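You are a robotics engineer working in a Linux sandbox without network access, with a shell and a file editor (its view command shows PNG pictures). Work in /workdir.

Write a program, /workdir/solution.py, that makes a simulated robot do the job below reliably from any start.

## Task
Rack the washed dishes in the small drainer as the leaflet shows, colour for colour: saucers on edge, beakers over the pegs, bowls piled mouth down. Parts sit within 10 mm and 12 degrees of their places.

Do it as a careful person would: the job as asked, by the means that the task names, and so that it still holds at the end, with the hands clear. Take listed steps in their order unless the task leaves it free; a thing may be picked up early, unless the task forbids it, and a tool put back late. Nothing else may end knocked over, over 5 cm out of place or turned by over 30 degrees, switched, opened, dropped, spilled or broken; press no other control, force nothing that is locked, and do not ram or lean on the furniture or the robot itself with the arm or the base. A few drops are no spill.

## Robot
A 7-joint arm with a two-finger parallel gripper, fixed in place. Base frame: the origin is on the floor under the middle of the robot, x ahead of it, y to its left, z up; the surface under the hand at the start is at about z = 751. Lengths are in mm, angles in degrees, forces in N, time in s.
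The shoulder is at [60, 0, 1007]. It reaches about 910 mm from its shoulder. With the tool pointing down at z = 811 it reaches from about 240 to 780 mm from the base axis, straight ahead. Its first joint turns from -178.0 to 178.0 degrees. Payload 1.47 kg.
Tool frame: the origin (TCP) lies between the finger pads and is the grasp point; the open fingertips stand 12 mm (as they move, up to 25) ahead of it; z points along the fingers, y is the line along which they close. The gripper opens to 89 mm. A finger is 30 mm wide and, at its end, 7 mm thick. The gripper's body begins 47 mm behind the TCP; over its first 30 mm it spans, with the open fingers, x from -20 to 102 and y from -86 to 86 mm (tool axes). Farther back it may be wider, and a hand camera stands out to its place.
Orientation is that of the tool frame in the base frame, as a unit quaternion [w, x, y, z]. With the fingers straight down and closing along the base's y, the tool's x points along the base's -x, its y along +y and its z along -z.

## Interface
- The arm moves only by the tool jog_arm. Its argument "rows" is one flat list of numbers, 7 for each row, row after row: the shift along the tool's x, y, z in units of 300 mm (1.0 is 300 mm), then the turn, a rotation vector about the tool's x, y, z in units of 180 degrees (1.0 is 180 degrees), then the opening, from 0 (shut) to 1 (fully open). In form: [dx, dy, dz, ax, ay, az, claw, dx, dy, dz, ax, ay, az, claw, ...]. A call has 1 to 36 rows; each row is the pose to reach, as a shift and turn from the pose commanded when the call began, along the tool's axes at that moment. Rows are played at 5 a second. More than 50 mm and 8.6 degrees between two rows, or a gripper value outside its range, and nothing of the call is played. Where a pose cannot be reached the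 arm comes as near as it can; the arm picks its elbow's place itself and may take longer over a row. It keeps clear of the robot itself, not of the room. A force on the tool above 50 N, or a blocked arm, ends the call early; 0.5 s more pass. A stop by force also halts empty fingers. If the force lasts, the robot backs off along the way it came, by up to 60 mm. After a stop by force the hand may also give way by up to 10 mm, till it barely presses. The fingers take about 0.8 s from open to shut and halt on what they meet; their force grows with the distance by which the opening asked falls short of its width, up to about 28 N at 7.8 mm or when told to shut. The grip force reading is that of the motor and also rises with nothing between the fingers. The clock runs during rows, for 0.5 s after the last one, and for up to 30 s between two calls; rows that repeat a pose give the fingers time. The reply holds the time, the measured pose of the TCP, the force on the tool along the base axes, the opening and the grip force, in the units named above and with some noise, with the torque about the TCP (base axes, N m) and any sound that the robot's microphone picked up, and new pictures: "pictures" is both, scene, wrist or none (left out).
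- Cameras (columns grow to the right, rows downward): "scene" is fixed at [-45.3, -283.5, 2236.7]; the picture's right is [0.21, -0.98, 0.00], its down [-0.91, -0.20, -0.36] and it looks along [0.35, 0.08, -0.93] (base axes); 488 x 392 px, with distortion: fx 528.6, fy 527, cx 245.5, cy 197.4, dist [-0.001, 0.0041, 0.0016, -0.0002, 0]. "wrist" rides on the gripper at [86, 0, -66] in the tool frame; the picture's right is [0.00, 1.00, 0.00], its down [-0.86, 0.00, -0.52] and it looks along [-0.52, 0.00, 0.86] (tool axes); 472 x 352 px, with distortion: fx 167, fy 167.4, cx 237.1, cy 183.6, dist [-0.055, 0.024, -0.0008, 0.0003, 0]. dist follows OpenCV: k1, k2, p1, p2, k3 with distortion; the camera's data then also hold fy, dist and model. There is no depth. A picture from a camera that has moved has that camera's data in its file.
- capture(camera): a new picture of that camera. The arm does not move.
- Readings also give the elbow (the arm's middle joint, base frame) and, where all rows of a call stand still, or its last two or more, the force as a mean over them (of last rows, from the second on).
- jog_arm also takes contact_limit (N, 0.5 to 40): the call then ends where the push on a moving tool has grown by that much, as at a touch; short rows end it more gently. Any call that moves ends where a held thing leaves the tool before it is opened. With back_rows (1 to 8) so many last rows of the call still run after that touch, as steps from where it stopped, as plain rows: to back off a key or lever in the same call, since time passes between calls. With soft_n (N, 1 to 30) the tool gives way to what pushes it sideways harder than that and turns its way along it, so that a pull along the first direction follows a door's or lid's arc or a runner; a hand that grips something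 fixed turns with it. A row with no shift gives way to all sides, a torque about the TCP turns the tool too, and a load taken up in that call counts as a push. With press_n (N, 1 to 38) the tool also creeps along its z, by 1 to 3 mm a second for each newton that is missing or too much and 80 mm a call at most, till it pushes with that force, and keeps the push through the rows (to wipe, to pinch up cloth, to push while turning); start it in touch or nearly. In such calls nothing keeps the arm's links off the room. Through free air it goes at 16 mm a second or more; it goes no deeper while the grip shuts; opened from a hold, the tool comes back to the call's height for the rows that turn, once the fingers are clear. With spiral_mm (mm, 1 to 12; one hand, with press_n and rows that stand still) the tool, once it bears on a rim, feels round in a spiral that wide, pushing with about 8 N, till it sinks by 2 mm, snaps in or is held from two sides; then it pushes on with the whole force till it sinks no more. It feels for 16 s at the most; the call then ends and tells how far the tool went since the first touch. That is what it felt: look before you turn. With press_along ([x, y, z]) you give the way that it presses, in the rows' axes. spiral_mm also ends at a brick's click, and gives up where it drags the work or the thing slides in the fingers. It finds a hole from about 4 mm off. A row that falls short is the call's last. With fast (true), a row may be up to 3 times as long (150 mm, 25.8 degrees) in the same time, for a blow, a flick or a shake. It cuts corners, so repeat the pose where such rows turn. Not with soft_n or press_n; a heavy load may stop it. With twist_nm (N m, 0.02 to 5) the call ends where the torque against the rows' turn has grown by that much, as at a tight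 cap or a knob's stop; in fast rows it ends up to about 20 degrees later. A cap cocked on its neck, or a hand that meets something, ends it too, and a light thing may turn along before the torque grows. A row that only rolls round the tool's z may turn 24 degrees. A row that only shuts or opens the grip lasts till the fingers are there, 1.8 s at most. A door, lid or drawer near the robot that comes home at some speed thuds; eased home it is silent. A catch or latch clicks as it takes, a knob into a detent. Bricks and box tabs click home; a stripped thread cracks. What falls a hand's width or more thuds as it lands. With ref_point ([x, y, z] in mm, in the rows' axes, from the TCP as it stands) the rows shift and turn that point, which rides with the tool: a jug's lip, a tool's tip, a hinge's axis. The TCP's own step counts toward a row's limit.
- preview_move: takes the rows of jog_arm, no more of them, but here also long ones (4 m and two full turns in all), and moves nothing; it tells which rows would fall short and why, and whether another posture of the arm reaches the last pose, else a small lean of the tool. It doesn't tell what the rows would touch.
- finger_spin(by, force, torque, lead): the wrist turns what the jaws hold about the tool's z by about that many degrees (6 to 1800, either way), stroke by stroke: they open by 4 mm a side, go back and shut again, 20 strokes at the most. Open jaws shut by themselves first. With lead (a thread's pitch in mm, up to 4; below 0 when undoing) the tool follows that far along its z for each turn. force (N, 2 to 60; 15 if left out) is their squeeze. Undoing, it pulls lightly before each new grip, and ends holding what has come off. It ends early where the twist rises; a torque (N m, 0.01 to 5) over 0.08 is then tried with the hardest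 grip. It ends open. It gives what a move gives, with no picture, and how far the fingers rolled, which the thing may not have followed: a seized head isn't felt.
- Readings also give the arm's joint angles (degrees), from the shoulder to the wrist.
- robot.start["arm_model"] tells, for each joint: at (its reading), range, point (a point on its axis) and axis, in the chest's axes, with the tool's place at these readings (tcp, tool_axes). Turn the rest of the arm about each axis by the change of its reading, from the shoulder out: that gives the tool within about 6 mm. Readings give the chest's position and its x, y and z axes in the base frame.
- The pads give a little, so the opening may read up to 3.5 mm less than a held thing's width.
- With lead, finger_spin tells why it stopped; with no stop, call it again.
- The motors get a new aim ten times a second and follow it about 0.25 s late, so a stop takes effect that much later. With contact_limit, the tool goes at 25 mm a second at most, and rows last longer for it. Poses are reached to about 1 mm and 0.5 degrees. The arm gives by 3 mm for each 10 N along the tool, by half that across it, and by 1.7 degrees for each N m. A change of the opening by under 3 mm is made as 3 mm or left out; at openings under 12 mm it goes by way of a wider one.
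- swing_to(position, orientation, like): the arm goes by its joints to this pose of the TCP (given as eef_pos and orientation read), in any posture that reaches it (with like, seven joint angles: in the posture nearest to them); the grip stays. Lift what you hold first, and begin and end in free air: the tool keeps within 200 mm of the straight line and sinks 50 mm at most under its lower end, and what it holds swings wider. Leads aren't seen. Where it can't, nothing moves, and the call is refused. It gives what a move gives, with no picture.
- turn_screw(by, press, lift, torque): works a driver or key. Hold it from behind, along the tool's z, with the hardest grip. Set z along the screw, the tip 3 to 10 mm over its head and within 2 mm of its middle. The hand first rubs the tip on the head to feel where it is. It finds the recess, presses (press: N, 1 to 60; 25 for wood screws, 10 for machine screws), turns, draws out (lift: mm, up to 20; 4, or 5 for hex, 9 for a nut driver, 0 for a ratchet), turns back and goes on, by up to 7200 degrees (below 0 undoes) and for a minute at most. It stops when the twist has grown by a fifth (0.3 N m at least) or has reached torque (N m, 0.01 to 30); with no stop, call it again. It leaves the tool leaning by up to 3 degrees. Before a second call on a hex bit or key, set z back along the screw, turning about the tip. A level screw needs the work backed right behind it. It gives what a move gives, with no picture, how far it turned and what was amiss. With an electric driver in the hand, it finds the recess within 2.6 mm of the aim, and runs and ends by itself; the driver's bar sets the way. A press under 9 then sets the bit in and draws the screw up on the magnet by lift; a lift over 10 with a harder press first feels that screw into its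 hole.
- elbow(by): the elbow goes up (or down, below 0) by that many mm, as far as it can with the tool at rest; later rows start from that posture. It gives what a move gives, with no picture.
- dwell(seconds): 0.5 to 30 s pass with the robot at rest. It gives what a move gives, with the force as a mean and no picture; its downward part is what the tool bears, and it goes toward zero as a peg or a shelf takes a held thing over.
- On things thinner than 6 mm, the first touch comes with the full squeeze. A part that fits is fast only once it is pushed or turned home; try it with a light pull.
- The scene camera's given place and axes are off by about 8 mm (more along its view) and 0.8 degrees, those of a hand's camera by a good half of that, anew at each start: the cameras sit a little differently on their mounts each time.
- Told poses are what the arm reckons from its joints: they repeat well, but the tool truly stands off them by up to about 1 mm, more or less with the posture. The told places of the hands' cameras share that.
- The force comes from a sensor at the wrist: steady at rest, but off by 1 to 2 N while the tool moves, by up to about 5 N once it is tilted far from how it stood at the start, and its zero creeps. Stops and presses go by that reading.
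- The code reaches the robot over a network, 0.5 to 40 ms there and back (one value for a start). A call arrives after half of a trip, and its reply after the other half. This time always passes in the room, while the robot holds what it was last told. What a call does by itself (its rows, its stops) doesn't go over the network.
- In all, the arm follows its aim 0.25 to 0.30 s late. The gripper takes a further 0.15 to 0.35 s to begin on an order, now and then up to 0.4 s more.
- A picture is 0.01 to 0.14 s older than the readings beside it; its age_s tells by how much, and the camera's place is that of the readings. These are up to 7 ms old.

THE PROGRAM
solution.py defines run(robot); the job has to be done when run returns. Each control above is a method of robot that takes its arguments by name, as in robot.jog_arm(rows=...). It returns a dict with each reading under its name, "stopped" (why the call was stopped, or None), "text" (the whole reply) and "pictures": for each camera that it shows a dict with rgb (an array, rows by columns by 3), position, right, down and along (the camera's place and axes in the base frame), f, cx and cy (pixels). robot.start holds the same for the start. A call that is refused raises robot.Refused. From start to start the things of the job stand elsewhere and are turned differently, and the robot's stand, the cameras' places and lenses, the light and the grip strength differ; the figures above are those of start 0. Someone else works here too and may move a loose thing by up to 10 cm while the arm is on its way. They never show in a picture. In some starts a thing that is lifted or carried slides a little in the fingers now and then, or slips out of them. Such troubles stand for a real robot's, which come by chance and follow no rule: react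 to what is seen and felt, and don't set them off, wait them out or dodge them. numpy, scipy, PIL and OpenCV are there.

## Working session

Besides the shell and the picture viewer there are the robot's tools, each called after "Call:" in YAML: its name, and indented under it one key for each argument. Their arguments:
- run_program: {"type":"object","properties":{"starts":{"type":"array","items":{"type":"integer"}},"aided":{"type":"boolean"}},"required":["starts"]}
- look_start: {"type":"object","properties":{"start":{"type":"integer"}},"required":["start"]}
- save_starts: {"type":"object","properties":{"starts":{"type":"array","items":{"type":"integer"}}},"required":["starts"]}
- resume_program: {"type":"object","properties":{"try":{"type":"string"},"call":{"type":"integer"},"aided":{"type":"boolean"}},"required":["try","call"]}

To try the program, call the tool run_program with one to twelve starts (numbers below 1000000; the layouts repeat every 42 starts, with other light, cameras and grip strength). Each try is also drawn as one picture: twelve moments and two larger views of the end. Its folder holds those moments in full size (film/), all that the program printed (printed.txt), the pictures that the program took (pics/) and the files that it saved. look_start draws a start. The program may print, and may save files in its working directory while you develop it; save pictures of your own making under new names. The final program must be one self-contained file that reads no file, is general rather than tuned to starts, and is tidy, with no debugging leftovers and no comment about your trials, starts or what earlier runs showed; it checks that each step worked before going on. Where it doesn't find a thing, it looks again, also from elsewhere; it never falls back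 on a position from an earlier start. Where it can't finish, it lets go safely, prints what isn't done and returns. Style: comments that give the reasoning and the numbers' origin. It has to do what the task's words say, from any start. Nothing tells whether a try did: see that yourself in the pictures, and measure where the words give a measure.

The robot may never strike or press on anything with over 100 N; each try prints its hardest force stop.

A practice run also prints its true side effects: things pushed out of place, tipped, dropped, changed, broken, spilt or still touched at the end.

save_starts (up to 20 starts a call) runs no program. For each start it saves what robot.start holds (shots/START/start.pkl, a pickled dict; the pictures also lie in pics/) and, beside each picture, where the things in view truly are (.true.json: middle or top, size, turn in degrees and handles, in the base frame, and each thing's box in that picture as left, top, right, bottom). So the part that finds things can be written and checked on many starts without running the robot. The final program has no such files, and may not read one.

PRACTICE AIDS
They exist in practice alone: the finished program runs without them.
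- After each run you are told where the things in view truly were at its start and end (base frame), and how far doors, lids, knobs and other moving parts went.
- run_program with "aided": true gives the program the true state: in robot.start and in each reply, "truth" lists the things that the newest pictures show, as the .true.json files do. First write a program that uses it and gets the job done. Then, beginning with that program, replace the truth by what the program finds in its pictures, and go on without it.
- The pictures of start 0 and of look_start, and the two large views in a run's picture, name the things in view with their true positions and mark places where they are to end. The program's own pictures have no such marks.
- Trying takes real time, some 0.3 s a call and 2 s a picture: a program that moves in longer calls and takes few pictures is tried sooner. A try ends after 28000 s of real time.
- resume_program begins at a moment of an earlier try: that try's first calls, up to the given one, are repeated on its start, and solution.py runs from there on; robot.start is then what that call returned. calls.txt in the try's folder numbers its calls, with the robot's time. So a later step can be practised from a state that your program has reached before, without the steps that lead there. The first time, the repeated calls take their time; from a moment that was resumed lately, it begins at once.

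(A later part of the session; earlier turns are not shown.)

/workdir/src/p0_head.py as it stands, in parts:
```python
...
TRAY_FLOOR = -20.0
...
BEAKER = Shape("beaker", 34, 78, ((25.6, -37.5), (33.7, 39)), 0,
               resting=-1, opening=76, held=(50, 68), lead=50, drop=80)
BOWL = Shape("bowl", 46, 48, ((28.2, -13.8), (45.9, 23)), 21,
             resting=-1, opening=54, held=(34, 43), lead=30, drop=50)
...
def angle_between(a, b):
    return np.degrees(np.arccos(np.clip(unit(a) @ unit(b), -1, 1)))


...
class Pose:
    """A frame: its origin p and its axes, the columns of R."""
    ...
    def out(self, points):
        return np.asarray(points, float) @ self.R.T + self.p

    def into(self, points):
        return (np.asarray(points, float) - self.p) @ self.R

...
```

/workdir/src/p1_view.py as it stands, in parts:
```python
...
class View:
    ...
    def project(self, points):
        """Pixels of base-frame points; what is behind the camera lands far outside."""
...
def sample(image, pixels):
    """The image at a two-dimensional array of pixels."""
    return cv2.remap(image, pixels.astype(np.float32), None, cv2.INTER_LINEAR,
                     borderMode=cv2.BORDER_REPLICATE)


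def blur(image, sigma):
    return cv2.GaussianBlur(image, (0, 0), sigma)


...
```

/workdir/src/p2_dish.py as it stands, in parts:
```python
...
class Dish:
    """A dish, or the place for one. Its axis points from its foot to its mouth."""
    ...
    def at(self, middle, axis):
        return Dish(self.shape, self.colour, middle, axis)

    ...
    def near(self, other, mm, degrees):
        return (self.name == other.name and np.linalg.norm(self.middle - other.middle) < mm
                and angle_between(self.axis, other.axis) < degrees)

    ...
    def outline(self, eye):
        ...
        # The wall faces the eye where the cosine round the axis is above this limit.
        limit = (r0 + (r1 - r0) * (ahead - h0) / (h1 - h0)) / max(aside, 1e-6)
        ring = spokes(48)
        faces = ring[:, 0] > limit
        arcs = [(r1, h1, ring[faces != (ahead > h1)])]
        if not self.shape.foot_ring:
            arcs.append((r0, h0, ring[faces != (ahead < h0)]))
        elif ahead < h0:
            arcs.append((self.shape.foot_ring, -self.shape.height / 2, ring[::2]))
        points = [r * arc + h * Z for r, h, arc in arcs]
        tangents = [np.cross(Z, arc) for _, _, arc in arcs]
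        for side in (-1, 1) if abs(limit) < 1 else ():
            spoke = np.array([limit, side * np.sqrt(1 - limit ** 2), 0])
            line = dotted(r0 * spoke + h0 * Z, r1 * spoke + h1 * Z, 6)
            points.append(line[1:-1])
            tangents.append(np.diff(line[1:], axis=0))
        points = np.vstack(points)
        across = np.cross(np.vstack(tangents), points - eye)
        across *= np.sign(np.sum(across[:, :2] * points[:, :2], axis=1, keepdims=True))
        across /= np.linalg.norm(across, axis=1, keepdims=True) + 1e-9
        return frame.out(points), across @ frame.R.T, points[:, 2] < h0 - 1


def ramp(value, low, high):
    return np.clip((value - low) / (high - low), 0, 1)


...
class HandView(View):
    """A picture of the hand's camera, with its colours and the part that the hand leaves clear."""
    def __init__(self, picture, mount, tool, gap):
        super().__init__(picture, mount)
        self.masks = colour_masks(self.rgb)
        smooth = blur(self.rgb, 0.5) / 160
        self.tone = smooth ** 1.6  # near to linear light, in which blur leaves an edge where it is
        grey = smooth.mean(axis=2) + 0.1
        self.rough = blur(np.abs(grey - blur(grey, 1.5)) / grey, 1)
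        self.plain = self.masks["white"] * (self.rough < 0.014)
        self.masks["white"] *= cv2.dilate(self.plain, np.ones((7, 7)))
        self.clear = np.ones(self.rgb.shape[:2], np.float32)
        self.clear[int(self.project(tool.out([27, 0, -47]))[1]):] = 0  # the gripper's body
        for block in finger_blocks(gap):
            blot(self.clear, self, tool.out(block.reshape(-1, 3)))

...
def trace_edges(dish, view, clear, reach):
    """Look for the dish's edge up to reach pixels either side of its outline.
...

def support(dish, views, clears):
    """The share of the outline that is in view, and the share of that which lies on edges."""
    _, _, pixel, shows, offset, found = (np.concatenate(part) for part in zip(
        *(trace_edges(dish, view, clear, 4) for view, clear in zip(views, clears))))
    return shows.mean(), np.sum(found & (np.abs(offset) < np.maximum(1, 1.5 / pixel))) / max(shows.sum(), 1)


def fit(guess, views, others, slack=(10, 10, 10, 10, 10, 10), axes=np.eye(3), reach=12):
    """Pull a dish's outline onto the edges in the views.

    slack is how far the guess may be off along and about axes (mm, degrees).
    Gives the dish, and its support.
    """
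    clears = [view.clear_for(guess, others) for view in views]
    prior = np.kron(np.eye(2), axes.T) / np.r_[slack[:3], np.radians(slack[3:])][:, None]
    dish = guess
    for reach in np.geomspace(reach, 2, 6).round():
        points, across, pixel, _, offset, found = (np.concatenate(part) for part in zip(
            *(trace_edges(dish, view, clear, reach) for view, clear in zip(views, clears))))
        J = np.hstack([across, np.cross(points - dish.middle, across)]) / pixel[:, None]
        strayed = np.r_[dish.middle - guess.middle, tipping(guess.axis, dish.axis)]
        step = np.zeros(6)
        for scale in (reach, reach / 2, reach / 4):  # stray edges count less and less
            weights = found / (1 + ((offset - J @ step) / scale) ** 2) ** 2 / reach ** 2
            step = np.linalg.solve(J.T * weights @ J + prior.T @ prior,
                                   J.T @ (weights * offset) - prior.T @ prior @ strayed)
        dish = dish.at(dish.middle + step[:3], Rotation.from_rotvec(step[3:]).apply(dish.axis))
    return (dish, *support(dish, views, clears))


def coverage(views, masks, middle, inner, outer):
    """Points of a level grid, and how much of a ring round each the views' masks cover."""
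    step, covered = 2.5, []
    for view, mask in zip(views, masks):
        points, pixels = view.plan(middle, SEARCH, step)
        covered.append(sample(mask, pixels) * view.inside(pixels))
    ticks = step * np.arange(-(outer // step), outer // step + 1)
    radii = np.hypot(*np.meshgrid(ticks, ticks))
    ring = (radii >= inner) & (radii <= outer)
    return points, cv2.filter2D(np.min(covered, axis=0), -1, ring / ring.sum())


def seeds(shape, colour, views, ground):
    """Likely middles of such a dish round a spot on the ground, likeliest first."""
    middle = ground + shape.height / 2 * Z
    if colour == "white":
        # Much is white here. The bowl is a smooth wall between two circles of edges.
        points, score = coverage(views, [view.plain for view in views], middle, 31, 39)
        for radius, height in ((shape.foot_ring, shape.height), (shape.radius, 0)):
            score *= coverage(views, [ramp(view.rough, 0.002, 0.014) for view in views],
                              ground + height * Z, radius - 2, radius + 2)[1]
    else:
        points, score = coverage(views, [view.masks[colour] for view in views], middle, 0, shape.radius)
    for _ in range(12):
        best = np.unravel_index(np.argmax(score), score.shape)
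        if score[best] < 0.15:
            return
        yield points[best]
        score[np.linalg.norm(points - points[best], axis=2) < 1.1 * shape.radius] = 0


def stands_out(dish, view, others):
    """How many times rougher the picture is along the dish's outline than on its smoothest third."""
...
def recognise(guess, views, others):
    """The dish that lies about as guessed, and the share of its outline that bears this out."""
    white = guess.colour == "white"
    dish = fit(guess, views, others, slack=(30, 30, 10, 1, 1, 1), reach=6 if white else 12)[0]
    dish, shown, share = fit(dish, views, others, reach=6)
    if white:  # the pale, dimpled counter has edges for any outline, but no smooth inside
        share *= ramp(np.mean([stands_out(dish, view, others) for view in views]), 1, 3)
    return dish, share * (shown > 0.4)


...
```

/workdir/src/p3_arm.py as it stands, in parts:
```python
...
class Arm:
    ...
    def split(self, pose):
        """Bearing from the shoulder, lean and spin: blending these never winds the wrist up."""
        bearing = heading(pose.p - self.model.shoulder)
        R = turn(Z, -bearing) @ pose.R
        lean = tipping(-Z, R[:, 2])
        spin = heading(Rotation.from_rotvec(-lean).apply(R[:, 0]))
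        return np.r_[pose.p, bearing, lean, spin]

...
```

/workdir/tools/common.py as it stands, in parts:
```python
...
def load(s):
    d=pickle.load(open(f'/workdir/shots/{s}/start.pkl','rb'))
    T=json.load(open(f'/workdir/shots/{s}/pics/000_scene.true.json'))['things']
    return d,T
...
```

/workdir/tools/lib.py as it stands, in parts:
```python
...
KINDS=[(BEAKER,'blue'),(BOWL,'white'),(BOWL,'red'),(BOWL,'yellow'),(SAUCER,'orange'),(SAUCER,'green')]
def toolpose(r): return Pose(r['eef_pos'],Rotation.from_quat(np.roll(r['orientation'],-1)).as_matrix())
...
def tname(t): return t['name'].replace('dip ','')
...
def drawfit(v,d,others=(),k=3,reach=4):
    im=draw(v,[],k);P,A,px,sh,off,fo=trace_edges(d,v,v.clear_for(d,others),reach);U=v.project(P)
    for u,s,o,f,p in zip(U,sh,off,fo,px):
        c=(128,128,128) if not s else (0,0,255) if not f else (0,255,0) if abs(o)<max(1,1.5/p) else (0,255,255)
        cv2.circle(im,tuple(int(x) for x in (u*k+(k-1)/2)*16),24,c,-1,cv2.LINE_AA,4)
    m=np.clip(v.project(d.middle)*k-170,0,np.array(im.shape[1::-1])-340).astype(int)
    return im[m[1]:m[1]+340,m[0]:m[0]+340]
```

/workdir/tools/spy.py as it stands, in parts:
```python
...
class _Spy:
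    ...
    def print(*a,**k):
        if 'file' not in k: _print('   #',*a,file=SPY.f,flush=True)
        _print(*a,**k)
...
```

Call:
run_program:
  starts: [16,17,18,19,20,21,22,23,24,25,26,27]
  aided: true

```text
start 16: the program ran to its end; ended at 438 s after 300 calls; force stops 0; side effects: none; picture: runs/019_start16/film.png
truly, at the start (base frame, mm): small steel drainer middle [324.0, 448.0, 804.0], turned -40.0 degrees; orange saucer middle [-8.0, 675.0, 776.0], turned -40.0 degrees; green saucer middle [100.0, 585.0, 776.0], turned 0.0 degrees; orange saucer middle [194.0, 698.0, 776.0], turned 40.0 degrees; green saucer middle [87.0, 788.0, 776.0], turned 80.0 degrees; blue beaker middle [603.0, 392.0, 803.0], turned -38.0 degrees; blue beaker middle [673.0, 338.0, 803.0], turned -13.0 degrees; blue beaker middle [742.0, 285.0, 803.0], turned 12.0 degrees; blue beaker middle [681.0, 205.0, 803.0], turned 37.0 degrees; white dip bowl middle [558.0, 288.0, 787.0], turned -38.0 degrees; red dip bowl middle [484.0, 211.0, 787.0], turned -38.0 degrees; yellow dip bowl middle [593.0, 134.0, 787.0], turned -38.0 degrees; grey tray middle [93.0, 686.0, 766.0], turned -40.0 degrees
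truly, at the end (base frame, mm): small steel drainer middle [324.0, 448.0, 804.0], turned -40.0 degrees; orange saucer middle [241.0, 442.0, 828.0], turned -131.0 degrees; green saucer middle [211.0, 466.0, 828.0], turned -127.0 degrees; orange saucer middle [183.0, 491.0, 827.0], turned 45.0 degrees; green saucer middle [270.0, 418.0, 828.0], turned 49.0 degrees; blue beaker middle [261.0, 574.0, 823.0], turned 23.0 degrees; blue beaker middle [327.0, 518.0, 823.0], turned 63.0 degrees; blue beaker middle [459.0, 408.0, 823.0], turned 73.0 degrees; blue beaker middle [393.0, 463.0, 823.0], turned 112.0 degrees; white dip bowl middle [360.0, 348.0, 807.0], turned -22.0 degrees; red dip bowl middle [360.0, 348.0, 820.0], turned -7.0 degrees; yellow dip bowl middle [359.0, 347.0, 833.0], turned 7.0 degrees; cream tray middle [605.0, 251.0, 766.0], turned -38.0 degrees
Setback: the green saucer isn't where it was
All dishes are racked.

start 17: the program ran to its end; ended at 436 s after 303 calls; force stops 0; side effects: none; picture: runs/019_start17/film.png
truly, at the start (base frame, mm): small steel drainer middle [313.0, 345.0, 797.0], turned -39.0 degrees; orange saucer middle [-17.0, 577.0, 769.0], turned -42.0 degrees; green saucer middle [87.0, 483.0, 769.0], turned -2.0 degrees; orange saucer middle [186.0, 592.0, 769.0], turned 38.0 degrees; green saucer middle [83.0, 686.0, 769.0], turned 78.0 degrees; blue beaker middle [592.0, 297.0, 796.0], turned -36.0 degrees; blue beaker middle [663.0, 246.0, 796.0], turned -11.0 degrees; blue beaker middle [734.0, 194.0, 796.0], turned 14.0 degrees; blue beaker middle [676.0, 113.0, 796.0], turned 39.0 degrees; white dip bowl middle [550.0, 192.0, 780.0], turned -36.0 degrees; red dip bowl middle [478.0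, 113.0, 780.0], turned -36.0 degrees; yellow dip bowl middle [590.0, 39.0, 780.0], turned -36.0 degrees; cream tray middle [599.0, 157.0, 759.0], turned -36.0 degrees
truly, at the end (base frame, mm): small steel drainer middle [313.0, 345.0, 797.0], turned -39.0 degrees; orange saucer middle [230.0, 337.0, 821.0], turned -131.0 degrees; green saucer middle [200.0, 361.0, 821.0], turned -128.0 degrees; orange saucer middle [171.0, 386.0, 821.0], turned 50.0 degrees; green saucer middle [259.0, 313.0, 821.0], turned 50.0 degrees; blue beaker middle [248.0, 470.0, 816.0], turned 24.0 degrees; blue beaker middle [315.0, 415.0, 816.0], turned 64.0 degrees; blue beaker middle [449.0, 307.0, 816.0], turned -1.0 degrees; blue beaker middle [381.0, 361.0, 816.0], turned 39.0 degrees; white dip bowl middle [351.0, 246.0, 800.0], turned -7.0 degrees; red dip bowl middle [350.0, 246.0, 813.0], turned -8.0 degrees; yellow dip bowl middle [351.0, 245.0, 826.0], turned 9.0 degrees; cream tray middle [599.0, 157.0, 759.0], turned -36.0 degrees
Setback: the orange saucer isn't where it was
All dishes are racked.

start 18: the program ran to its end; ended at 433 s after 300 calls; force stops 0; side effects: none; picture: runs/019_start18/film.png
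truly, at the start (base frame, mm): small steel drainer middle [385.0, 284.0, 797.0], turned -42.0 degrees; orange saucer middle [63.0, 525.0, 769.0], turned -42.0 degrees; green saucer middle [167.0, 430.0, 769.0], turned -2.0 degrees; orange saucer middle [266.0, 539.0, 769.0], turned 38.0 degrees; green saucer middle [163.0, 634.0, 769.0], turned 78.0 degrees; blue beaker middle [671.0, 219.0, 796.0], turned -43.0 degrees; blue beaker middle [735.0, 158.0, 796.0], turned -18.0 degrees; blue beaker middle [799.0, 98.0, 796.0], turned 7.0 degrees; blue beaker middle [731.0, 25.0, 796.0], turned 32.0 degrees; white dip bowl middle [616.0, 119.0, 780.0], turned -43.0 degrees; red dip bowl middle [535.0, 50.0, 780.0], turned -43.0 degrees; yellow dip bowl middle [637.0, -37.0, 780.0], turned -43.0 degrees; grey tray middle [165.0, 532.0, 759.0], turned -42.0 degrees
truly, at the end (base frame, mm): small steel drainer middle [385.0, 284.0, 797.0], turned -42.0 degrees; orange saucer middle [302.0, 281.0, 820.0], turned -132.0 degrees; green saucer middle [273.0, 307.0, 821.0], turned -130.0 degrees; orange saucer middle [245.0, 332.0, 821.0], turned 45.0 degrees; green saucer middle [329.0, 256.0, 821.0], turned 47.0 degrees; blue beaker middle [327.0, 411.0, 816.0], turned 2.0 degrees; blue beaker middle [390.0, 354.0, 816.0], turned -21.0 degrees; blue beaker middle [517.0, 238.0, 816.0], turned -8.0 degrees; blue beaker middle [454.0, 296.0, 816.0], turned 47.0 degrees; yellow dip bowl middle [417.0, 183.0, 826.0], turned -13.0 degrees; cream tray middle [660.0, 78.0, 759.0], turned -43.0 degrees
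Setback: the blue beaker isn't where it was
All dishes are racked.

start 19: the program ran to its end; ended at 422 s after 289 calls; force stops 0; side effects: none; picture: runs/019_start19/film.png
truly, at the start (base frame, mm): small steel drainer middle [376.0, -152.0, 798.0], turned -105.0 degrees; orange saucer middle [441.0, 245.0, 770.0], turned -105.0 degrees; green saucer middle [405.0, 110.0, 770.0], turned -65.0 degrees; orange saucer middle [548.0, 72.0, 770.0], turned -25.0 degrees; green saucer middle [584.0, 207.0, 770.0], turned 15.0 degrees; blue beaker middle [458.0, -429.0, 797.0], turned -105.0 degrees; blue beaker middle [435.0, -514.0, 797.0], turned -80.0 degrees; blue beaker middle [413.0, -599.0, 797.0], turned -55.0 degrees; blue beaker middle [316.0, -573.0, 797.0], turned -30.0 degrees; white dip bowl middle [344.0, -428.0, 781.0], turned -105.0 degrees; red dip bowl middle [245.0, -389.0, 781.0], turned -105.0 degrees; yellow dip bowl middle [216.0, -520.0, 781.0], turned -105.0 degrees; cream tray middle [329.0, -486.0, 760.0], turned -105.0 degrees
truly, at the end (base frame, mm): small steel drainer middle [376.0, -152.0, 798.0], turned -105.0 degrees; orange saucer middle [336.0, -79.0, 822.0], turned 166.0 degrees; green saucer middle [345.0, -42.0, 822.0], turned -15.0 degrees; orange saucer middle [355.0, -5.0, 822.0], turned -16.0 degrees; green saucer middle [326.0, -116.0, 822.0], turned -16.0 degrees; blue beaker middle [463.0, -41.0, 817.0], turned -60.0 degrees; blue beaker middle [442.0, -124.0, 817.0], turned -79.0 degrees; blue beaker middle [397.0, -290.0, 817.0], turned -55.0 degrees; blue beaker middle [419.0, -208.0, 817.0], turned -15.0 degrees; white dip bowl middle [301.0, -227.0, 801.0], turned -90.0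 degrees; red dip bowl middle [300.0, -226.0, 814.0], turned -91.0 degrees; yellow dip bowl middle [300.0, -227.0, 827.0], turned -74.0 degrees; cream tray middle [329.0, -486.0, 760.0], turned -105.0 degrees
All dishes are racked.

start 20: the program ran to its end; ended at 442 s after 305 calls; force stops 0; side effects: none; picture: runs/019_start20/film.png
truly, at the start (base frame, mm): small steel drainer middle [347.0, 357.0, 804.0], turned -40.0 degrees; orange saucer middle [29.0, 602.0, 776.0], turned -41.0 degrees; green saucer middle [135.0, 510.0, 776.0], turned -1.0 degrees; orange saucer middle [232.0, 623.0, 776.0], turned 39.0 degrees; green saucer middle [126.0, 714.0, 776.0], turned 79.0 degrees; blue beaker middle [628.0, 293.0, 802.0], turned -40.0 degrees; blue beaker middle [696.0, 236.0, 802.0], turned -15.0 degrees; blue beaker middle [763.0, 180.0, 802.0], turned 10.0 degrees; blue beaker middle [699.0, 103.0, 802.0], turned 35.0 degrees; white dip bowl middle [579.0, 191.0, 786.0], turned -40.0 degrees; red dip bowl middle [502.0, 117.0, 786.0], turned -40.0 degrees; yellow dip bowl middle [608.0, 36.0, 786.0], turned -40.0 degrees; grey tray middle [130.0, 612.0, 766.0], turned -41.0 degrees; sponge middle [-100.0, 820.0, 775.0]; fork middle [-196.0, 783.0, 770.0], turned -32.0 degrees
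truly, at the end (base frame, mm): small steel drainer middle [347.0, 357.0, 804.0], turned -40.0 degrees; orange saucer middle [264.0, 351.0, 827.0], turned -131.0 degrees; green saucer middle [235.0, 375.0, 827.0], turned -126.0 degrees; orange saucer middle [206.0, 401.0, 827.0], turned 46.0 degrees; green saucer middle [293.0, 327.0, 827.0], turned 49.0 degrees; blue beaker middle [284.0, 482.0, 822.0], turned 5.0 degrees; blue beaker middle [350.0, 427.0, 822.0], turned 60.0 degrees; blue beaker middle [481.0, 317.0, 822.0], turned 10.0 degrees; blue beaker middle [416.0, 372.0, 822.0], turned 32.0 degrees; yellow dip bowl middle [384.0, 257.0, 832.0], turned 5.0 degrees; cream tray middle [625.0, 152.0, 766.0], turned -40.0 degrees
Setback: the blue beaker isn't where it was
All dishes are racked.

start 21: the program ran to its end; ended at 418 s after 289 calls; force stops 0; side effects: none; picture: runs/019_start21/film.png
truly, at the start (base frame, mm): small steel drainer middle [454.0, 351.0, 802.0], turned -60.0 degrees; orange saucer middle [218.0, 676.0, 774.0], turned -60.0 degrees; green saucer middle [289.0, 555.0, 774.0], turned -20.0 degrees; orange saucer middle [416.0, 630.0, 774.0], turned 20.0 degrees; green saucer middle [345.0, 751.0, 774.0], turned 60.0 degrees; blue beaker middle [704.0, 199.0, 801.0], turned -59.0 degrees; blue beaker middle [750.0, 124.0, 801.0], turned -34.0 degrees; blue beaker middle [796.0, 49.0, 801.0], turned -9.0 degrees; blue beaker middle [710.0, -3.0, 801.0], turned 16.0 degrees; white dip bowl middle [625.0, 118.0, 785.0], turned -59.0 degrees; red dip bowl middle [528.0, 73.0, 785.0], turned -59.0 degrees; yellow dip bowl middle [603.0, -38.0, 785.0], turned -59.0 degrees; grey tray middle [317.0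, 653.0, 764.0], turned -60.0 degrees
truly, at the end (base frame, mm): small steel drainer middle [454.0, 351.0, 802.0], turned -60.0 degrees; orange saucer middle [374.0, 373.0, 826.0], turned -149.0 degrees; green saucer middle [355.0, 406.0, 825.0], turned -145.0 degrees; orange saucer middle [335.0, 439.0, 825.0], turned 27.0 degrees; green saucer middle [393.0, 341.0, 825.0], turned 29.0 degrees; blue beaker middle [437.0, 490.0, 821.0], turned -13.0 degrees; blue beaker middle [480.0, 416.0, 821.0], turned 41.0 degrees; blue beaker middle [567.0, 268.0, 821.0], turned -24.0 degrees; blue beaker middle [524.0, 342.0, 821.0], turned 91.0 degrees; white dip bowl middle [454.0, 245.0, 805.0], turned -44.0 degrees; red dip bowl middle [454.0, 244.0, 818.0], turned -43.0 degrees; yellow dip bowl middle [453.0, 244.0, 831.0], turned -25.0 degrees; cream tray middle [656.0, 67.0, 764.0], turned -59.0 degrees
All dishes are racked.

start 22: the program ran to its end; ended at 432 s after 299 calls; force stops 0; side effects: none; picture: runs/019_start22/film.png
truly, at the start (base frame, mm): small steel drainer middle [277.0, 352.0, 799.0], turned -38.0 degrees; orange saucer middle [-62.0, 572.0, 771.0], turned -39.0 degrees; green saucer middle [46.0, 483.0, 771.0], turned 1.0 degrees; orange saucer middle [140.0, 598.0, 771.0], turned 41.0 degrees; green saucer middle [31.0, 686.0, 771.0], turned 81.0 degrees; blue beaker middle [560.0, 310.0, 798.0], turned -35.0 degrees; blue beaker middle [632.0, 259.0, 798.0], turned -10.0 degrees; blue beaker middle [704.0, 208.0, 798.0], turned 15.0 degrees; blue beaker middle [646.0, 127.0, 798.0], turned 40.0 degrees; white dip bowl middle [519.0, 204.0, 782.0], turned -35.0 degrees; red dip bowl middle [448.0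, 125.0, 782.0], turned -35.0 degrees; yellow dip bowl middle [561.0, 52.0, 782.0], turned -35.0 degrees; grey tray middle [39.0, 585.0, 761.0], turned -39.0 degrees
truly, at the end (base frame, mm): small steel drainer middle [277.0, 352.0, 799.0], turned -38.0 degrees; orange saucer middle [194.0, 344.0, 823.0], turned -131.0 degrees; green saucer middle [164.0, 368.0, 823.0], turned -128.0 degrees; orange saucer middle [133.0, 390.0, 823.0], turned 50.0 degrees; green saucer middle [223.0, 320.0, 823.0], turned 50.0 degrees; blue beaker middle [209.0, 475.0, 818.0], turned 25.0 degrees; blue beaker middle [277.0, 422.0, 818.0], turned 48.0 degrees; blue beaker middle [412.0, 316.0, 818.0], turned 14.0 degrees; blue beaker middle [344.0, 370.0, 818.0], turned 39.0 degrees; white dip bowl middle [316.0, 254.0, 802.0], turned -20.0 degrees; red dip bowl middle [315.0, 253.0, 815.0], turned 7.0 degrees; yellow dip bowl middle [315.0, 253.0, 828.0], turned 10.0 degrees; cream tray middle [568.0, 169.0, 761.0], turned -35.0 degrees
Setback: the blue beaker isn't where it was
All dishes are racked.

start 23: the program ran to its end; ended at 436 s after 297 calls; force stops 0; side effects: none; picture: runs/019_start23/film.png
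truly, at the start (base frame, mm): small steel drainer middle [358.0, 312.0, 795.0], turned -51.0 degrees; orange saucer middle [76.0, 598.0, 767.0], turned -51.0 degrees; green saucer middle [164.0, 489.0, 767.0], turned -11.0 degrees; orange saucer middle [279.0, 582.0, 767.0], turned 29.0 degrees; green saucer middle [191.0, 691.0, 767.0], turned 69.0 degrees; blue beaker middle [634.0, 192.0, 793.0], turned -50.0 degrees; blue beaker middle [690.0, 124.0, 793.0], turned -25.0 degrees; blue beaker middle [747.0, 56.0, 793.0], turned 0.0 degrees; blue beaker middle [670.0, -8.0, 793.0], turned 25.0 degrees; white dip bowl middle [567.0, 100.0, 777.0], turned -50.0 degrees; red dip bowl middle [478.0, 42.0, 777.0], turned -50.0 degrees; yellow dip bowl middle [568.0, -58.0, 777.0], turned -50.0 degrees; cream tray middle [606.0, 54.0, 757.0], turned -50.0 degrees
truly, at the end (base frame, mm): small steel drainer middle [358.0, 312.0, 795.0], turned -51.0 degrees; orange saucer middle [275.0, 322.0, 818.0], turned -141.0 degrees; green saucer middle [250.0, 351.0, 818.0], turned -138.0 degrees; orange saucer middle [227.0, 381.0, 818.0], turned 37.0 degrees; green saucer middle [299.0, 293.0, 818.0], turned 39.0 degrees; blue beaker middle [320.0, 447.0, 813.0], turned 10.0 degrees; blue beaker middle [374.0, 380.0, 813.0], turned 53.0 degrees; blue beaker middle [482.0, 246.0, 813.0], turned 0.0 degrees; blue beaker middle [429.0, 313.0, 813.0], turned 100.0 degrees; yellow dip bowl middle [374.0, 206.0, 823.0], turned -17.0 degrees; cream tray middle [606.0, 54.0, 757.0], turned -50.0 degrees
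Setback: the yellow bowl isn't where it was
All dishes are racked.

start 24: the program ran to its end; ended at 420 s after 285 calls; force stops 0; side effects: none; picture: runs/019_start24/film.png
truly, at the start (base frame, mm): small steel drainer middle [357.0, 341.0, 786.0], turned -49.0 degrees; orange saucer middle [66.0, 618.0, 758.0], turned -49.0 degrees; green saucer middle [158.0, 512.0, 758.0], turned -9.0 degrees; orange saucer middle [270.0, 609.0, 758.0], turned 31.0 degrees; green saucer middle [178.0, 715.0, 758.0], turned 71.0 degrees; blue beaker middle [636.0, 234.0, 785.0], turned -52.0 degrees; blue beaker middle [691.0, 165.0, 785.0], turned -27.0 degrees; blue beaker middle [745.0, 96.0, 785.0], turned -2.0 degrees; blue beaker middle [667.0, 34.0, 785.0], turned 23.0 degrees; white dip bowl middle [567.0, 144.0, 769.0], turned -52.0 degrees; red dip bowl middle [477.0, 87.0, 769.0], turned -52.0 degrees; yellow dip bowl middle [564.0, -14.0, 769.0], turned -52.0 degrees; grey tray middle [168.0, 614.0, 748.0], turned -49.0 degrees
truly, at the end (base frame, mm): small steel drainer middle [357.0, 341.0, 786.0], turned -49.0 degrees; orange saucer middle [274.0, 349.0, 810.0], turned -139.0 degrees; green saucer middle [249.0, 377.0, 810.0], turned -135.0 degrees; orange saucer middle [224.0, 407.0, 810.0], turned 37.0 degrees; green saucer middle [299.0, 320.0, 810.0], turned 39.0 degrees; blue beaker middle [315.0, 475.0, 805.0], turned 9.0 degrees; blue beaker middle [371.0, 410.0, 805.0], turned 48.0 degrees; blue beaker middle [483.0, 280.0, 805.0], turned -16.0 degrees; blue beaker middle [427.0, 345.0, 805.0], turned 98.0 degrees; white dip bowl middle [376.0, 237.0, 789.0], turned -37.0 degrees; red dip bowl middle [376.0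, 237.0, 802.0], turned -21.0 degrees; yellow dip bowl middle [377.0, 237.0, 815.0], turned -8.0 degrees; cream tray middle [604.0, 97.0, 748.0], turned -52.0 degrees
All dishes are racked.

start 25: the program ran to its end; ended at 475 s after 330 calls; force stops 0; side effects: none; picture: runs/019_start25/film.png
truly, at the start (base frame, mm): small steel drainer middle [419.0, 222.0, 789.0], turned -55.0 degrees; orange saucer middle [157.0, 528.0, 761.0], turned -55.0 degrees; green saucer middle [238.0, 413.0, 761.0], turned -15.0 degrees; orange saucer middle [359.0, 498.0, 761.0], turned 25.0 degrees; green saucer middle [279.0, 612.0, 761.0], turned 65.0 degrees; blue beaker middle [698.0, 94.0, 787.0], turned -58.0 degrees; blue beaker middle [745.0, 20.0, 787.0], turned -33.0 degrees; blue beaker middle [792.0, -55.0, 787.0], turned -8.0 degrees; blue beaker middle [707.0, -108.0, 787.0], turned 17.0 degrees; white dip bowl middle [620.0, 12.0, 771.0], turned -58.0 degrees; red dip bowl middle [524.0, -35.0, 771.0], turned -58.0 degrees; yellow dip bowl middle [600.0, -145.0, 771.0], turned -58.0 degrees; grey tray middle [258.0, 513.0, 751.0], turned -55.0 degrees
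truly, at the end (base frame, mm): small steel drainer middle [419.0, 222.0, 789.0], turned -55.0 degrees; orange saucer middle [337.0, 238.0, 812.0], turned -144.0 degrees; green saucer middle [315.0, 269.0, 812.0], turned -142.0 degrees; orange saucer middle [292.0, 300.0, 813.0], turned 34.0 degrees; green saucer middle [358.0, 207.0, 812.0], turned 34.0 degrees; blue beaker middle [389.0, 360.0, 807.0], turned -13.0 degrees; blue beaker middle [439.0, 291.0, 807.0], turned -33.0 degrees; blue beaker middle [539.0, 149.0, 807.0], turned -23.0 degrees; blue beaker middle [489.0, 219.0, 807.0], turned 32.0 degrees; yellow dip bowl middle [428.0, 116.0, 817.0], turned -29.0 degrees; cream tray middle [652.0, -39.0, 751.0], turned -58.0 degrees
Setback: stopped in row 6: the held thing left the tool; the commanded pose is now the measured one
Setback: the yellow bowl isn't where it was
All dishes are racked.

start 26: the program ran to its end; ended at 507 s after 330 calls; force stops 0; side effects: none; picture: runs/019_start26/film.png
truly, at the start (base frame, mm): small steel drainer middle [307.0, 337.0, 795.0], turned -40.0 degrees; orange saucer middle [-26.0, 562.0, 767.0], turned -40.0 degrees; green saucer middle [82.0, 473.0, 767.0], turned 0.0 degrees; orange saucer middle [176.0, 587.0, 767.0], turned 40.0 degrees; green saucer middle [68.0, 676.0, 767.0], turned 80.0 degrees; blue beaker middle [611.0, 280.0, 793.0], turned -43.0 degrees; blue beaker middle [676.0, 220.0, 793.0], turned -18.0 degrees; blue beaker middle [741.0, 161.0, 793.0], turned 7.0 degrees; blue beaker middle [673.0, 87.0, 793.0], turned 32.0 degrees; white dip bowl middle [557.0, 180.0, 777.0], turned -43.0 degrees; red dip bowl middle [477.0, 110.0, 777.0], turned -43.0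 degrees; yellow dip bowl middle [579.0, 24.0, 777.0], turned -43.0 degrees; cream tray middle [602.0, 139.0, 756.0], turned -43.0 degrees
truly, at the end (base frame, mm): small steel drainer middle [307.0, 337.0, 795.0], turned -40.0 degrees; orange saucer middle [223.0, 331.0, 818.0], turned -130.0 degrees; green saucer middle [194.0, 355.0, 818.0], turned -129.0 degrees; orange saucer middle [165.0, 380.0, 818.0], turned 48.0 degrees; green saucer middle [253.0, 306.0, 818.0], turned 48.0 degrees; blue beaker middle [243.0, 463.0, 813.0], turned 17.0 degrees; blue beaker middle [309.0, 407.0, 813.0], turned 57.0 degrees; blue beaker middle [441.0, 298.0, 813.0], turned -8.0 degrees; blue beaker middle [375.0, 353.0, 813.0], turned 31.0 degrees; white dip bowl middle [342.0, 237.0, 797.0], turned -11.0 degrees; yellow dip bowl middle [342.0, 237.0, 823.0], turned 2.0 degrees; cream tray middle [602.0, 139.0, 756.0], turned -43.0 degrees
Setback: no loose white bowl is in sight
All dishes are racked.

start 27: the program ran to its end; ended at 423 s after 287 calls; force stops 0; side effects: none; picture: runs/019_start27/film.png
truly, at the start (base frame, mm): small steel drainer middle [386.0, 345.0, 789.0], turned -57.0 degrees; orange saucer middle [137.0, 660.0, 761.0], turned -57.0 degrees; green saucer middle [213.0, 542.0, 761.0], turned -17.0 degrees; orange saucer middle [337.0, 622.0, 761.0], turned 23.0 degrees; green saucer middle [261.0, 740.0, 761.0], turned 63.0 degrees; blue beaker middle [649.0, 202.0, 787.0], turned -57.0 degrees; blue beaker middle [697.0, 129.0, 787.0], turned -32.0 degrees; blue beaker middle [745.0, 55.0, 787.0], turned -7.0 degrees; blue beaker middle [661.0, 0.0, 787.0], turned 18.0 degrees; white dip bowl middle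 [572.0, 119.0, 771.0], turned -57.0 degrees; red dip bowl middle [477.0, 71.0, 771.0], turned -57.0 degrees; yellow dip bowl middle [555.0, -38.0, 771.0], turned -57.0 degrees; grey tray middle [237.0, 641.0, 751.0], turned -57.0 degrees
truly, at the end (base frame, mm): small steel drainer middle [386.0, 345.0, 789.0], turned -57.0 degrees; orange saucer middle [305.0, 364.0, 812.0], turned -146.0 degrees; green saucer middle [284.0, 396.0, 812.0], turned -144.0 degrees; orange saucer middle [263.0, 427.0, 812.0], turned 30.0 degrees; green saucer middle [326.0, 332.0, 812.0], turned 31.0 degrees; blue beaker middle [362.0, 483.0, 807.0], turned -23.0 degrees; blue beaker middle [410.0, 411.0, 807.0], turned 43.0 degrees; blue beaker middle [503.0, 266.0, 807.0], turned -7.0 degrees; blue beaker middle [457.0, 339.0, 807.0], turned 93.0 degrees; white dip bowl middle [391.0, 238.0, 791.0], turned -42.0 degrees; red dip bowl middle [390.0, 238.0, 804.0], turned -27.0 degrees; yellow dip bowl middle [390.0, 238.0, 817.0], turned -26.0 degrees; cream tray middle [605.0, 69.0, 751.0], turned -57.0 degrees
All dishes are racked.
```

```bash
cd /workdir/tools && python rep.py 019 | head -90
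```

```text
019_start21 1/0 1/0 1/0 1/0 1/0 1/0 1/0 4/2 3/3 3/2 4/1 | elbow 1063 swings 7 noway 0 t 417.8
     269 . hover [2.1 0.3 0. ] 0.88 0.88
019_start18 1/0 1/0 1/0 1/0 1/0 1/0 2/0 3/2 3/2 3/2 4/1 | elbow 1140 swings 5 noway 0 t 433.2
     58 # Setback: the blue beaker isn't where it was
     63 . found blue beaker ([339.5, 103.4, 18.4], [-0.0, -0.0, -1.0]) 0.99
019_start20 1/0 1/0 1/0 0/0 1/0 2/0 2/0 4/2 3/3 3/3 3/2 | elbow 1117 swings 9 noway 0 t 441.7
     104 # Setback: the blue beaker isn't where it was
     109 . found blue beaker ([393.6, 93.6, 18.3], [-0.0, 0.0, -1.0]) 1.0
     214 . hover [1.9 0.8 0. ] 0.88 0.84
     237 . hover [1.8 1.1 0. ] 0.86 0.88
     260 . hover [1.7 1.6 0. ] 0.86 0.86
     285 . hover [2.1 0.3 0. ] 0.86 0.8
019_start27 1/0 1/0 1/0 0/0 1/0 1/0 1/0 4/2 4/2 4/2 4/2 | elbow 1082 swings 5 noway 0 t 423.1
019_start22 1/0 1/0 1/0 1/0 2/0 1/0 1/0 3/2 3/1 3/3 3/1 | elbow 1152 swings 3 noway 0 t 432.3
     57 # Setback: the blue beaker isn't where it was
     62 . found blue beaker ([309.4, 132.7, 18.5], [-0.01, 0.0, -1.0]) 1.0
019_start24 1/0 1/0 1/0 1/0 0/0 0/0 1/0 3/2 2/2 3/2 3/2 | elbow 1116 swings 3 noway 0 t 419.9
     25 . found white bowl ([286.6, 30.8, 6.5], [-0.0, -0.01, -1.0]) 0.65
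     40 . in hand [-0.2 -0.2 -0.1] [-0.  -0.9 -0. ] 0.71 0.53
     242 . hover [2.6 0.5 0. ] 0.86 0.82
019_start19 1/0 1/0 1/0 1/0 1/0 1/0 1/0 3/1 3/1 3/1 2/2 | elbow 1124 swings 5 noway 2 t 421.9
019_start23 1/0 1/0 1/0 1/0 1/0 1/0 1/0 4/2 4/2 4/2 4/1 | elbow 1077 swings 2 noway 0 t 435.9
     171 # Setback: the yellow bowl isn't where it was
     176 . found yellow bowl ([358.6, 11.3, 4.4], [-0.0, 0.0, -1.0]) 0.86
019_start17 0/0 1/0 1/0 1/0 1/0 1/0 1/0 3/2 3/1 3/2 3/2 | elbow 1131 swings 7 noway 0 t 435.6
     108 . in hand [ 0.3 -0.3  0.2] [-0. -0. -0.] 0.72 0.54
     199 # Setback: the orange saucer isn't where it was
     204 . found orange saucer ([-273.0, 87.8, -7.9], [0.01, 0.01, 1.0]) 1.0
019_start25 2/0 3/0 2/0 2/0 2/0 2/0 2/0 4/1 4/2 4/2 5/1 | elbow 1108 swings 8 noway 0 t 475.0
     46 . hover [ 0.3 -0.5  0. ] 1.0 0.61
     119 . in hand [ 0.5  0.3 -0.7] [-0.1  0.3 -0. ] 0.67 0.5
     142 # Setback: stopped in row 6: the held thing left the tool; the commanded pose is now the measured one
     147 . found white bowl ([287.3, 45.0, 4.7], [-0.04, -0.07, -1.0]) 0.67
     155 . hover [-2.2 -0.6  0. ] 1.0 0.89
     201 # Setback: the yellow bowl isn't where it was
     206 . found yellow bowl ([386.2, 14.6, 5.0], [0.0, 0.0, -1.0]) 0.87
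     262 . hover [2.1 0.4 0. ] 0.88 0.82
019_start16 0/0 1/0 1/0 0/0 0/0 0/0 1/0 3/2 3/2 3/2 3/1 | elbow 1091 swings 4 noway 0 t 438.3
     267 # Setback: the green saucer isn't where it was
     272 . found green saucer ([-336.3, 90.4, -8.6], [0.02, -0.01, 1.0]) 0.99
019_start26 1/0 1/0 1/0 1/0 1/0 1/0 1/0 3/1 3/1 3/1 2/4 | elbow 1162 swings 12 noway 0 t 507.0
     131 . track white bowl ([293.2, 40.6, 4.4], [-0.0, -0.0, -1.0]) 1.0 0.5
     131 . track white bowl ([293.2, 40.6, 4.4], [-0.0, -0.0, -1.0]) 1.0 0.5
     131 # Setback: no loose white bowl is in sight
     157 . found white bowl ([292.5, 41.2, 4.9], [-0.0, -0.02, -1.0]) 0.74
     162 . track white bowl ([293.1, 40.6, 4.0], [-0.0, 0.01, -1.0]) 1.0 0.59
     316 . touch [1.4 0.2 3.5] [1.9, -2.4, 0.3]
```

```bash
cd /workdir/tools && cat > t9.py <<'E'
from lib import *
def pick(run,n,k=2):
    L=pickle.load(open(f'/workdir/runs/{run}/log.pkl','rb'));p,R,m=pickle.load(open(f'/workdir/runs/{run}/cal.pkl','rb'));out=[]
    for r in L[1:n+1]:
        if 'eef_pos' in r: last=r
        if 'wrist' in r.get('pictures',{}): out.append((r,last))
    return Pose(p,R),[HandView(r['pictures']['wrist'],m,toolpose(l),l['finger_gap']) for r,l in out[-k:]],out[-1][0].get('truth')
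if __name__=='__main__':
    ims=[]
    for run,n in (('019_start26',131),('019_start24',25),('019_start25',147)):
        D,V,T=pick(run,n);t=[t for t in T if tname(t)=='white bowl'][0]
        d,sh,sc=fit(Dish(BOWL,'white',t['centre'],-Z),V,[],reach=5);print(run,(d.middle-t['centre']).round(1),sc,[stands_out(d,v,[]) for v in V])
        ims.append(np.vstack([drawfit(v,d,k=5) for v in V]))
    col=[]
    for run,n in (('019_start25',119),('019_start24',40)):
        D,V,T=pick(run,n,1);t=max([t for t in T if tname(t)=='blue beaker'],key=lambda t:t['centre'][2])
        d,sh,sc=fit(Dish(BEAKER,'blue',t['centre'],-Z),V,[],slack=(3,)*6,reach=8);col.append(drawfit(V[0],d,k=2))
    cv2.imwrite('/tmp/a.png',np.hstack(ims+[np.vstack(col)]))
E
python t9.py
```

```text
019_start26 [0.9 0.4 0.8] 0.5 [np.float32(5.22588), np.float32(4.966062)]
019_start24 [0.1 0.8 2.8] 0.8120805369127517 [np.float32(2.6012907), np.float32(2.5476816)]
019_start25 [-1.5 -0.3  3.2] 0.6805555555555556 [np.float32(3.5949156), np.float32(2.8362164)]
```

View /tmp/a.png

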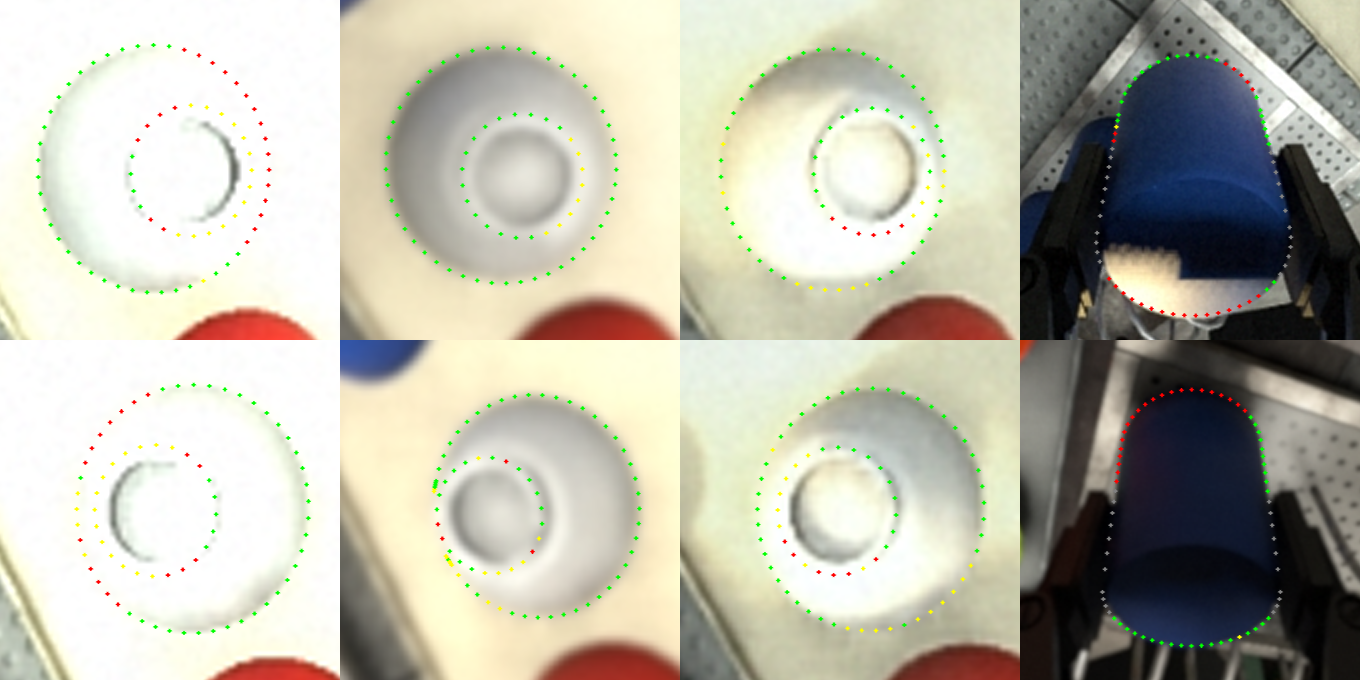

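```bash
cd /workdir/tools && cat > mkset.py <<'E'
import sys
from lib import *
# look pairs and hover views with the loose bowls in them
os.makedirs('/workdir/v/set',exist_ok=True)
for run in sorted(sum([glob.glob(f'/workdir/runs/{a}*') for a in sys.argv[1:]],[])):
    L=pickle.load(open(run+'/log.pkl','rb'));p,R,m=pickle.load(open(run+'/cal.pkl','rb'));D=Pose(p,R);C=[]
    for r in L[1:]:
        if 'eef_pos' in r: last=r
        if 'wrist' in r.get('pictures',{}): C.append((r['pictures']['wrist'],{k:last[k] for k in('eef_pos','orientation','finger_gap')},r.get('truth') or []))
    pairs=[];hov=[]
    for a,b in zip(C,C[1:]):
        sa,sb=(toolpose(c[1]).out([0,0,250]) for c in (a,b));w=[t for t in b[2] if tname(t)=='white bowl' and D.into(t['centre'])[2]<8]
        if w and np.linalg.norm(sa-sb)<15 and np.linalg.norm(sb-w[0]['centre'])<200: pairs.append((a,b,sb))
        if w and np.linalg.norm(toolpose(b[1]).out([0,0,70])-w[0]['centre'])<15: hov.append(b)
    pickle.dump((p,R,m,pairs[:2]+pairs[2:][-2:],hov),open('/workdir/v/set/'+os.path.basename(run)+'.pkl','wb'))
E
python mkset.py 014 015 016 019; cat > t10.py <<'E'
import sys,lib
for a in sys.argv[1:]: exec(open(a).read() if a.endswith('.py') else a,vars(lib))
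from lib import *
Tr=[];Fa=[];Ho=[];Tk=[];Gone=[];miss=[];Co=[]
for fn in sorted(glob.glob('/workdir/v/set/*')):
    p,R,m,pairs,hov=pickle.load(open(fn,'rb'));D=Pose(p,R);s=int(fn.split('start')[1][:-4])
    hv=lambda c:HandView(c[0],m,toolpose(c[1]),c[1]['finger_gap'])
    def tr(T):
        G=[Dish(sh,c,t['centre'],sh.resting*Z) for sh,c in KINDS for t in T if tname(t)==f'{c} {sh.name}']
        return [g for g in G if g.colour!='white'],[g for g in G if g.colour=='white'][0]
    for k,(a,b,sp) in enumerate(pairs):
        W=[hv(a),hv(b)];F,w=tr(b[2]);gr=np.array([*sp[:2],D.p[2]+TRAY_FLOOR]);best=None;fa=0
        for g in seeds(BOWL,'white',W,gr):
            f,sc=recognise(Dish(BOWL,'white',g,-Z),W,F)
            if f.near(w,8,10):
                if best is None or sc>best[0]: best=[sc,np.hypot(*(f.middle-w.middle)[:2]),(f.middle-w.middle)[2],angle_between(f.axis,w.axis),s]
            else: fa=max(fa,sc)
        Fa.append((fa,s));Tr.append(best) if best else miss.append((s,k,round(np.linalg.norm(sp-w.middle))))
        Tk.append(fit(w,W,F,slack=(5,)*6,reach=5)[2])
        for off in (20*X,35*Y):
            f,_,sc=fit(w.at(w.middle+off,-Z),W,F,slack=(5,)*6,reach=5)
            if not f.near(w,5,8): Gone.append(sc)
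        for g in F:
            if g.shape is BOWL:
                f,sh,sc=fit(g,W,[o for o in F if o is not g]+[w],reach=6)
                if sh>.6: Co.append([sc,np.hypot(*(f.middle-g.middle)[:2]),(f.middle-g.middle)[2],angle_between(f.axis,g.axis)])
    for c in hov:
        F,w=tr(c[2]);f,_,sc=fit(w,[hv(c)],F,slack=(5,5,.3,.3,.3,.3),reach=6);Ho.append([sc,np.hypot(*(f.middle-w.middle)[:2])])
np.set_printoptions(precision=2,suppress=True,linewidth=200);Q=[0,5,50,95,100]
print('true',len(Tr),*np.percentile(Tr,Q,axis=0).T[:4],[(round(t[0],2).item(),t[4]) for t in sorted(Tr)[:5]]);print('miss',miss)
print('false',[(round(float(a),2),b) for a,b in sorted(Fa)[::-1][:6]]);print('track',np.percentile(Tk,Q),'gone',np.percentile(Gone,Q),'hover',*np.percentile(Ho,Q,axis=0).T);print('coloured',*np.percentile(Co,Q,axis=0).T)
E
python - <<'E'
s=open('../src/p2_dish.py').read()
s=s.replace('''            arcs.append((self.shape.foot_ring, -self.shape.height / 2, ring[::2]))
''','''            arcs += [(r, -self.shape.height / 2, ring[k::3]) for k, r in enumerate(FOOT_RING)]
''')
s=s.replace('''        across /= np.linalg.norm(across, axis=1, keepdims=True) + 1e-9
''','''        across[np.hypot(*points[:, :2].T) < np.mean(FOOT_RING)] *= -1  # the ring's inner edge
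        across /= np.linalg.norm(across, axis=1, keepdims=True) + 1e-9
''')
a=s.index('def support');b=s.index('def fit(')
s=s[:a]+'''def support(dish, views, clears):
    """The share of the outline that is in view, and the share of that which lies on edges."""
    shown, hits, chances = [], 0, 0
    for view, clear in zip(views, clears):
        points, _, pixel, shows, offset, found = trace_edges(dish, view, clear, 4)
        hit = found & (np.abs(offset) < np.maximum(1, 1.5 / pixel))
        # Where the picture is burnt out to white, a missing edge says little.
        burnt = sample(view.burnt, view.project(points)[None])[0] * ~hit
        shown.extend(shows)
        hits += hit.sum()
        chances += shows @ (1 - 0.7 * burnt)
    return np.mean(shown), hits / max(chances, 1)


'''+s[b:]
s=s.replace('''        self.plain = self''','''        self.burnt = ramp(blur(self.rgb, 1).min(axis=2), 240, 250)
        self.plain = self''')
s=s.replace('for view in views]), 1, 3)','for view in views]), 1, 2.5)')
open('/tmp/g3.py','w').write('FOOT_RING=(16.5,21)\n'+s)
E
(python t10.py > /tmp/o1 & python t10.py /tmp/g3.py >/tmp/o2; wait; cat /tmp/o1; echo; cat /tmp/o2)
```

```text
true 118 [0.3  0.59 0.83 0.93 0.97] [0.06 0.21 0.82 1.88 2.91] [-1.37 -0.2   1.69  4.02  5.45] [0.04 0.09 0.35 1.09 5.69] [(0.3, 0), (0.41, 3), (0.52, 3), (0.56, 25), (0.57, 0)]
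miss [(26, 0, 39), (26, 3, 4)]
false [(0.45, 19), (0.44, 3), (0.43, 25), (0.42, 26), (0.42, 20), (0.4, 25)]
track [0.48 0.68 0.84 0.94 0.97] gone [0.16 0.2  0.31 0.45 0.54] hover [0.61 0.69 0.83 0.92 0.94] [0.04 0.13 0.55 1.88 2.11]
coloured [0.73 0.78 0.88 0.94 1.  ] [0.03 0.2  0.83 1.99 2.61] [-1.63 -0.91  0.28  1.72  2.13] [0.03 0.09 0.39 1.23 1.92]

true 118 [0.6  0.75 0.88 0.95 0.97] [0.09 0.22 0.81 1.71 2.93] [-0.55 -0.2   1.56  3.15  4.41] [0.01 0.09 0.31 0.87 2.14] [(0.6, 0), (0.67, 3), (0.67, 25), (0.68, 25), (0.71, 25)]
miss [(26, 0, 39), (26, 3, 4)]
false [(0.48, 25), (0.46, 12), (0.45, 26), (0.42, 26), (0.42, 17), (0.42, 6)]
track [0.68 0.75 0.87 0.95 0.97] gone [0.14 0.21 0.29 0.4  0.48] hover [0.71 0.78 0.86 0.92 0.93] [0.05 0.13 0.55 1.9  2.03]
coloured [0.73 0.81 0.9  0.95 1.  ] [0.09 0.22 0.79 1.92 2.57] [-1.44 -0.92  0.41  1.75  2.15] [0.02 0.09 0.35 1.01 1.84]
```

```bash
cd /workdir/tools && python - <<'E'
s=open('/tmp/g3.py').read()
s1=s.replace('''    return points, cv2.filter2D(np.min(covered, axis=0), -1, ring / ring.sum())''','''    return points, np.min([cv2.filter2D(cover, -1, ring / ring.sum()) for cover in covered], axis=0)''')
open('/tmp/g4.py','w').write(s1)
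s2=s.replace('[ramp(view.rough, 0.002, 0.014) for view in views]','[np.maximum(ramp(view.rough, 0.002, 0.014), 0.3 * view.burnt) for view in views]')
open('/tmp/g5.py','w').write(s2)
t=open('t10.py').read()
t=t.replace("for g in seeds(BOWL,'white',W,gr):","for rank,g in enumerate(seeds(BOWL,'white',W,gr)):").replace("angle_between(f.axis,w.axis),s]","angle_between(f.axis,w.axis),s,rank]").replace("print('miss',miss)","print('miss',miss,'ranks',np.bincount([t[5] for t in Tr]),[(t[4],t[5]) for t in Tr if t[5]>2])")
open('t10.py','w').write(t)
E
(python t10.py /tmp/g4.py > /tmp/o1 & python t10.py /tmp/g5.py >/tmp/o2; wait; head -3 /tmp/o1; echo; head -3 /tmp/o2)
```

```text
true 119 [0.59 0.75 0.87 0.95 0.97] [0.11 0.22 0.8  1.72 2.88] [-0.55 -0.14  1.52  3.15  4.31] [0.01 0.08 0.3  0.88 2.14] [(0.59, 0), (0.67, 3), (0.67, 25), (0.68, 25), (0.71, 25)]
miss [(26, 0, 39)] ranks [116   2   1] []
false [(0.5, 16), (0.49, 26), (0.48, 5), (0.47, 5), (0.47, 2), (0.46, 25)]

true 120 [0.6  0.75 0.88 0.95 0.97] [0.09 0.23 0.82 1.7  2.93] [-0.55 -0.2   1.52  3.15  4.41] [0.01 0.09 0.31 0.87 2.14] [(0.6, 0), (0.67, 3), (0.67, 25), (0.68, 25), (0.71, 25)]
miss [] ranks [111   6   0   0   0   0   1   0   0   0   1   1] [(17, 6), (26, 11), (26, 10)]
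false [(0.48, 25), (0.46, 12), (0.45, 26), (0.42, 26), (0.42, 17), (0.42, 6)]
```

```bash
cd /workdir/tools && python - <<'E'
s=open('/tmp/g4.py').read().replace('for _ in range(12):','for _ in range(16):')
open('/tmp/g6.py','w').write(s.replace('[ramp(view.rough, 0.002, 0.014) for view in views]','[np.maximum(ramp(view.rough, 0.002, 0.014), 0.3 * view.burnt) for view in views]'))
open('/tmp/g7.py','w').write(s.replace('score[best] < 0.15','score[best] < 0.08'))
E
(python t10.py /tmp/g6.py > /tmp/o1 & python t10.py /tmp/g7.py >/tmp/o2; wait; head -3 /tmp/o1 | tail -2; echo; head -3 /tmp/o2 | tail -2)
```

```text
miss [] ranks [117   2   0   1] [(26, 3)]
false [(0.5, 16), (0.49, 26), (0.48, 5), (0.47, 25), (0.47, 5), (0.47, 2)]

miss [] ranks [116   2   1   0   0   0   0   0   0   0   0   0   1] [(26, 12)]
false [(0.5, 16), (0.49, 26), (0.48, 5), (0.47, 25), (0.47, 5), (0.47, 2)]
```

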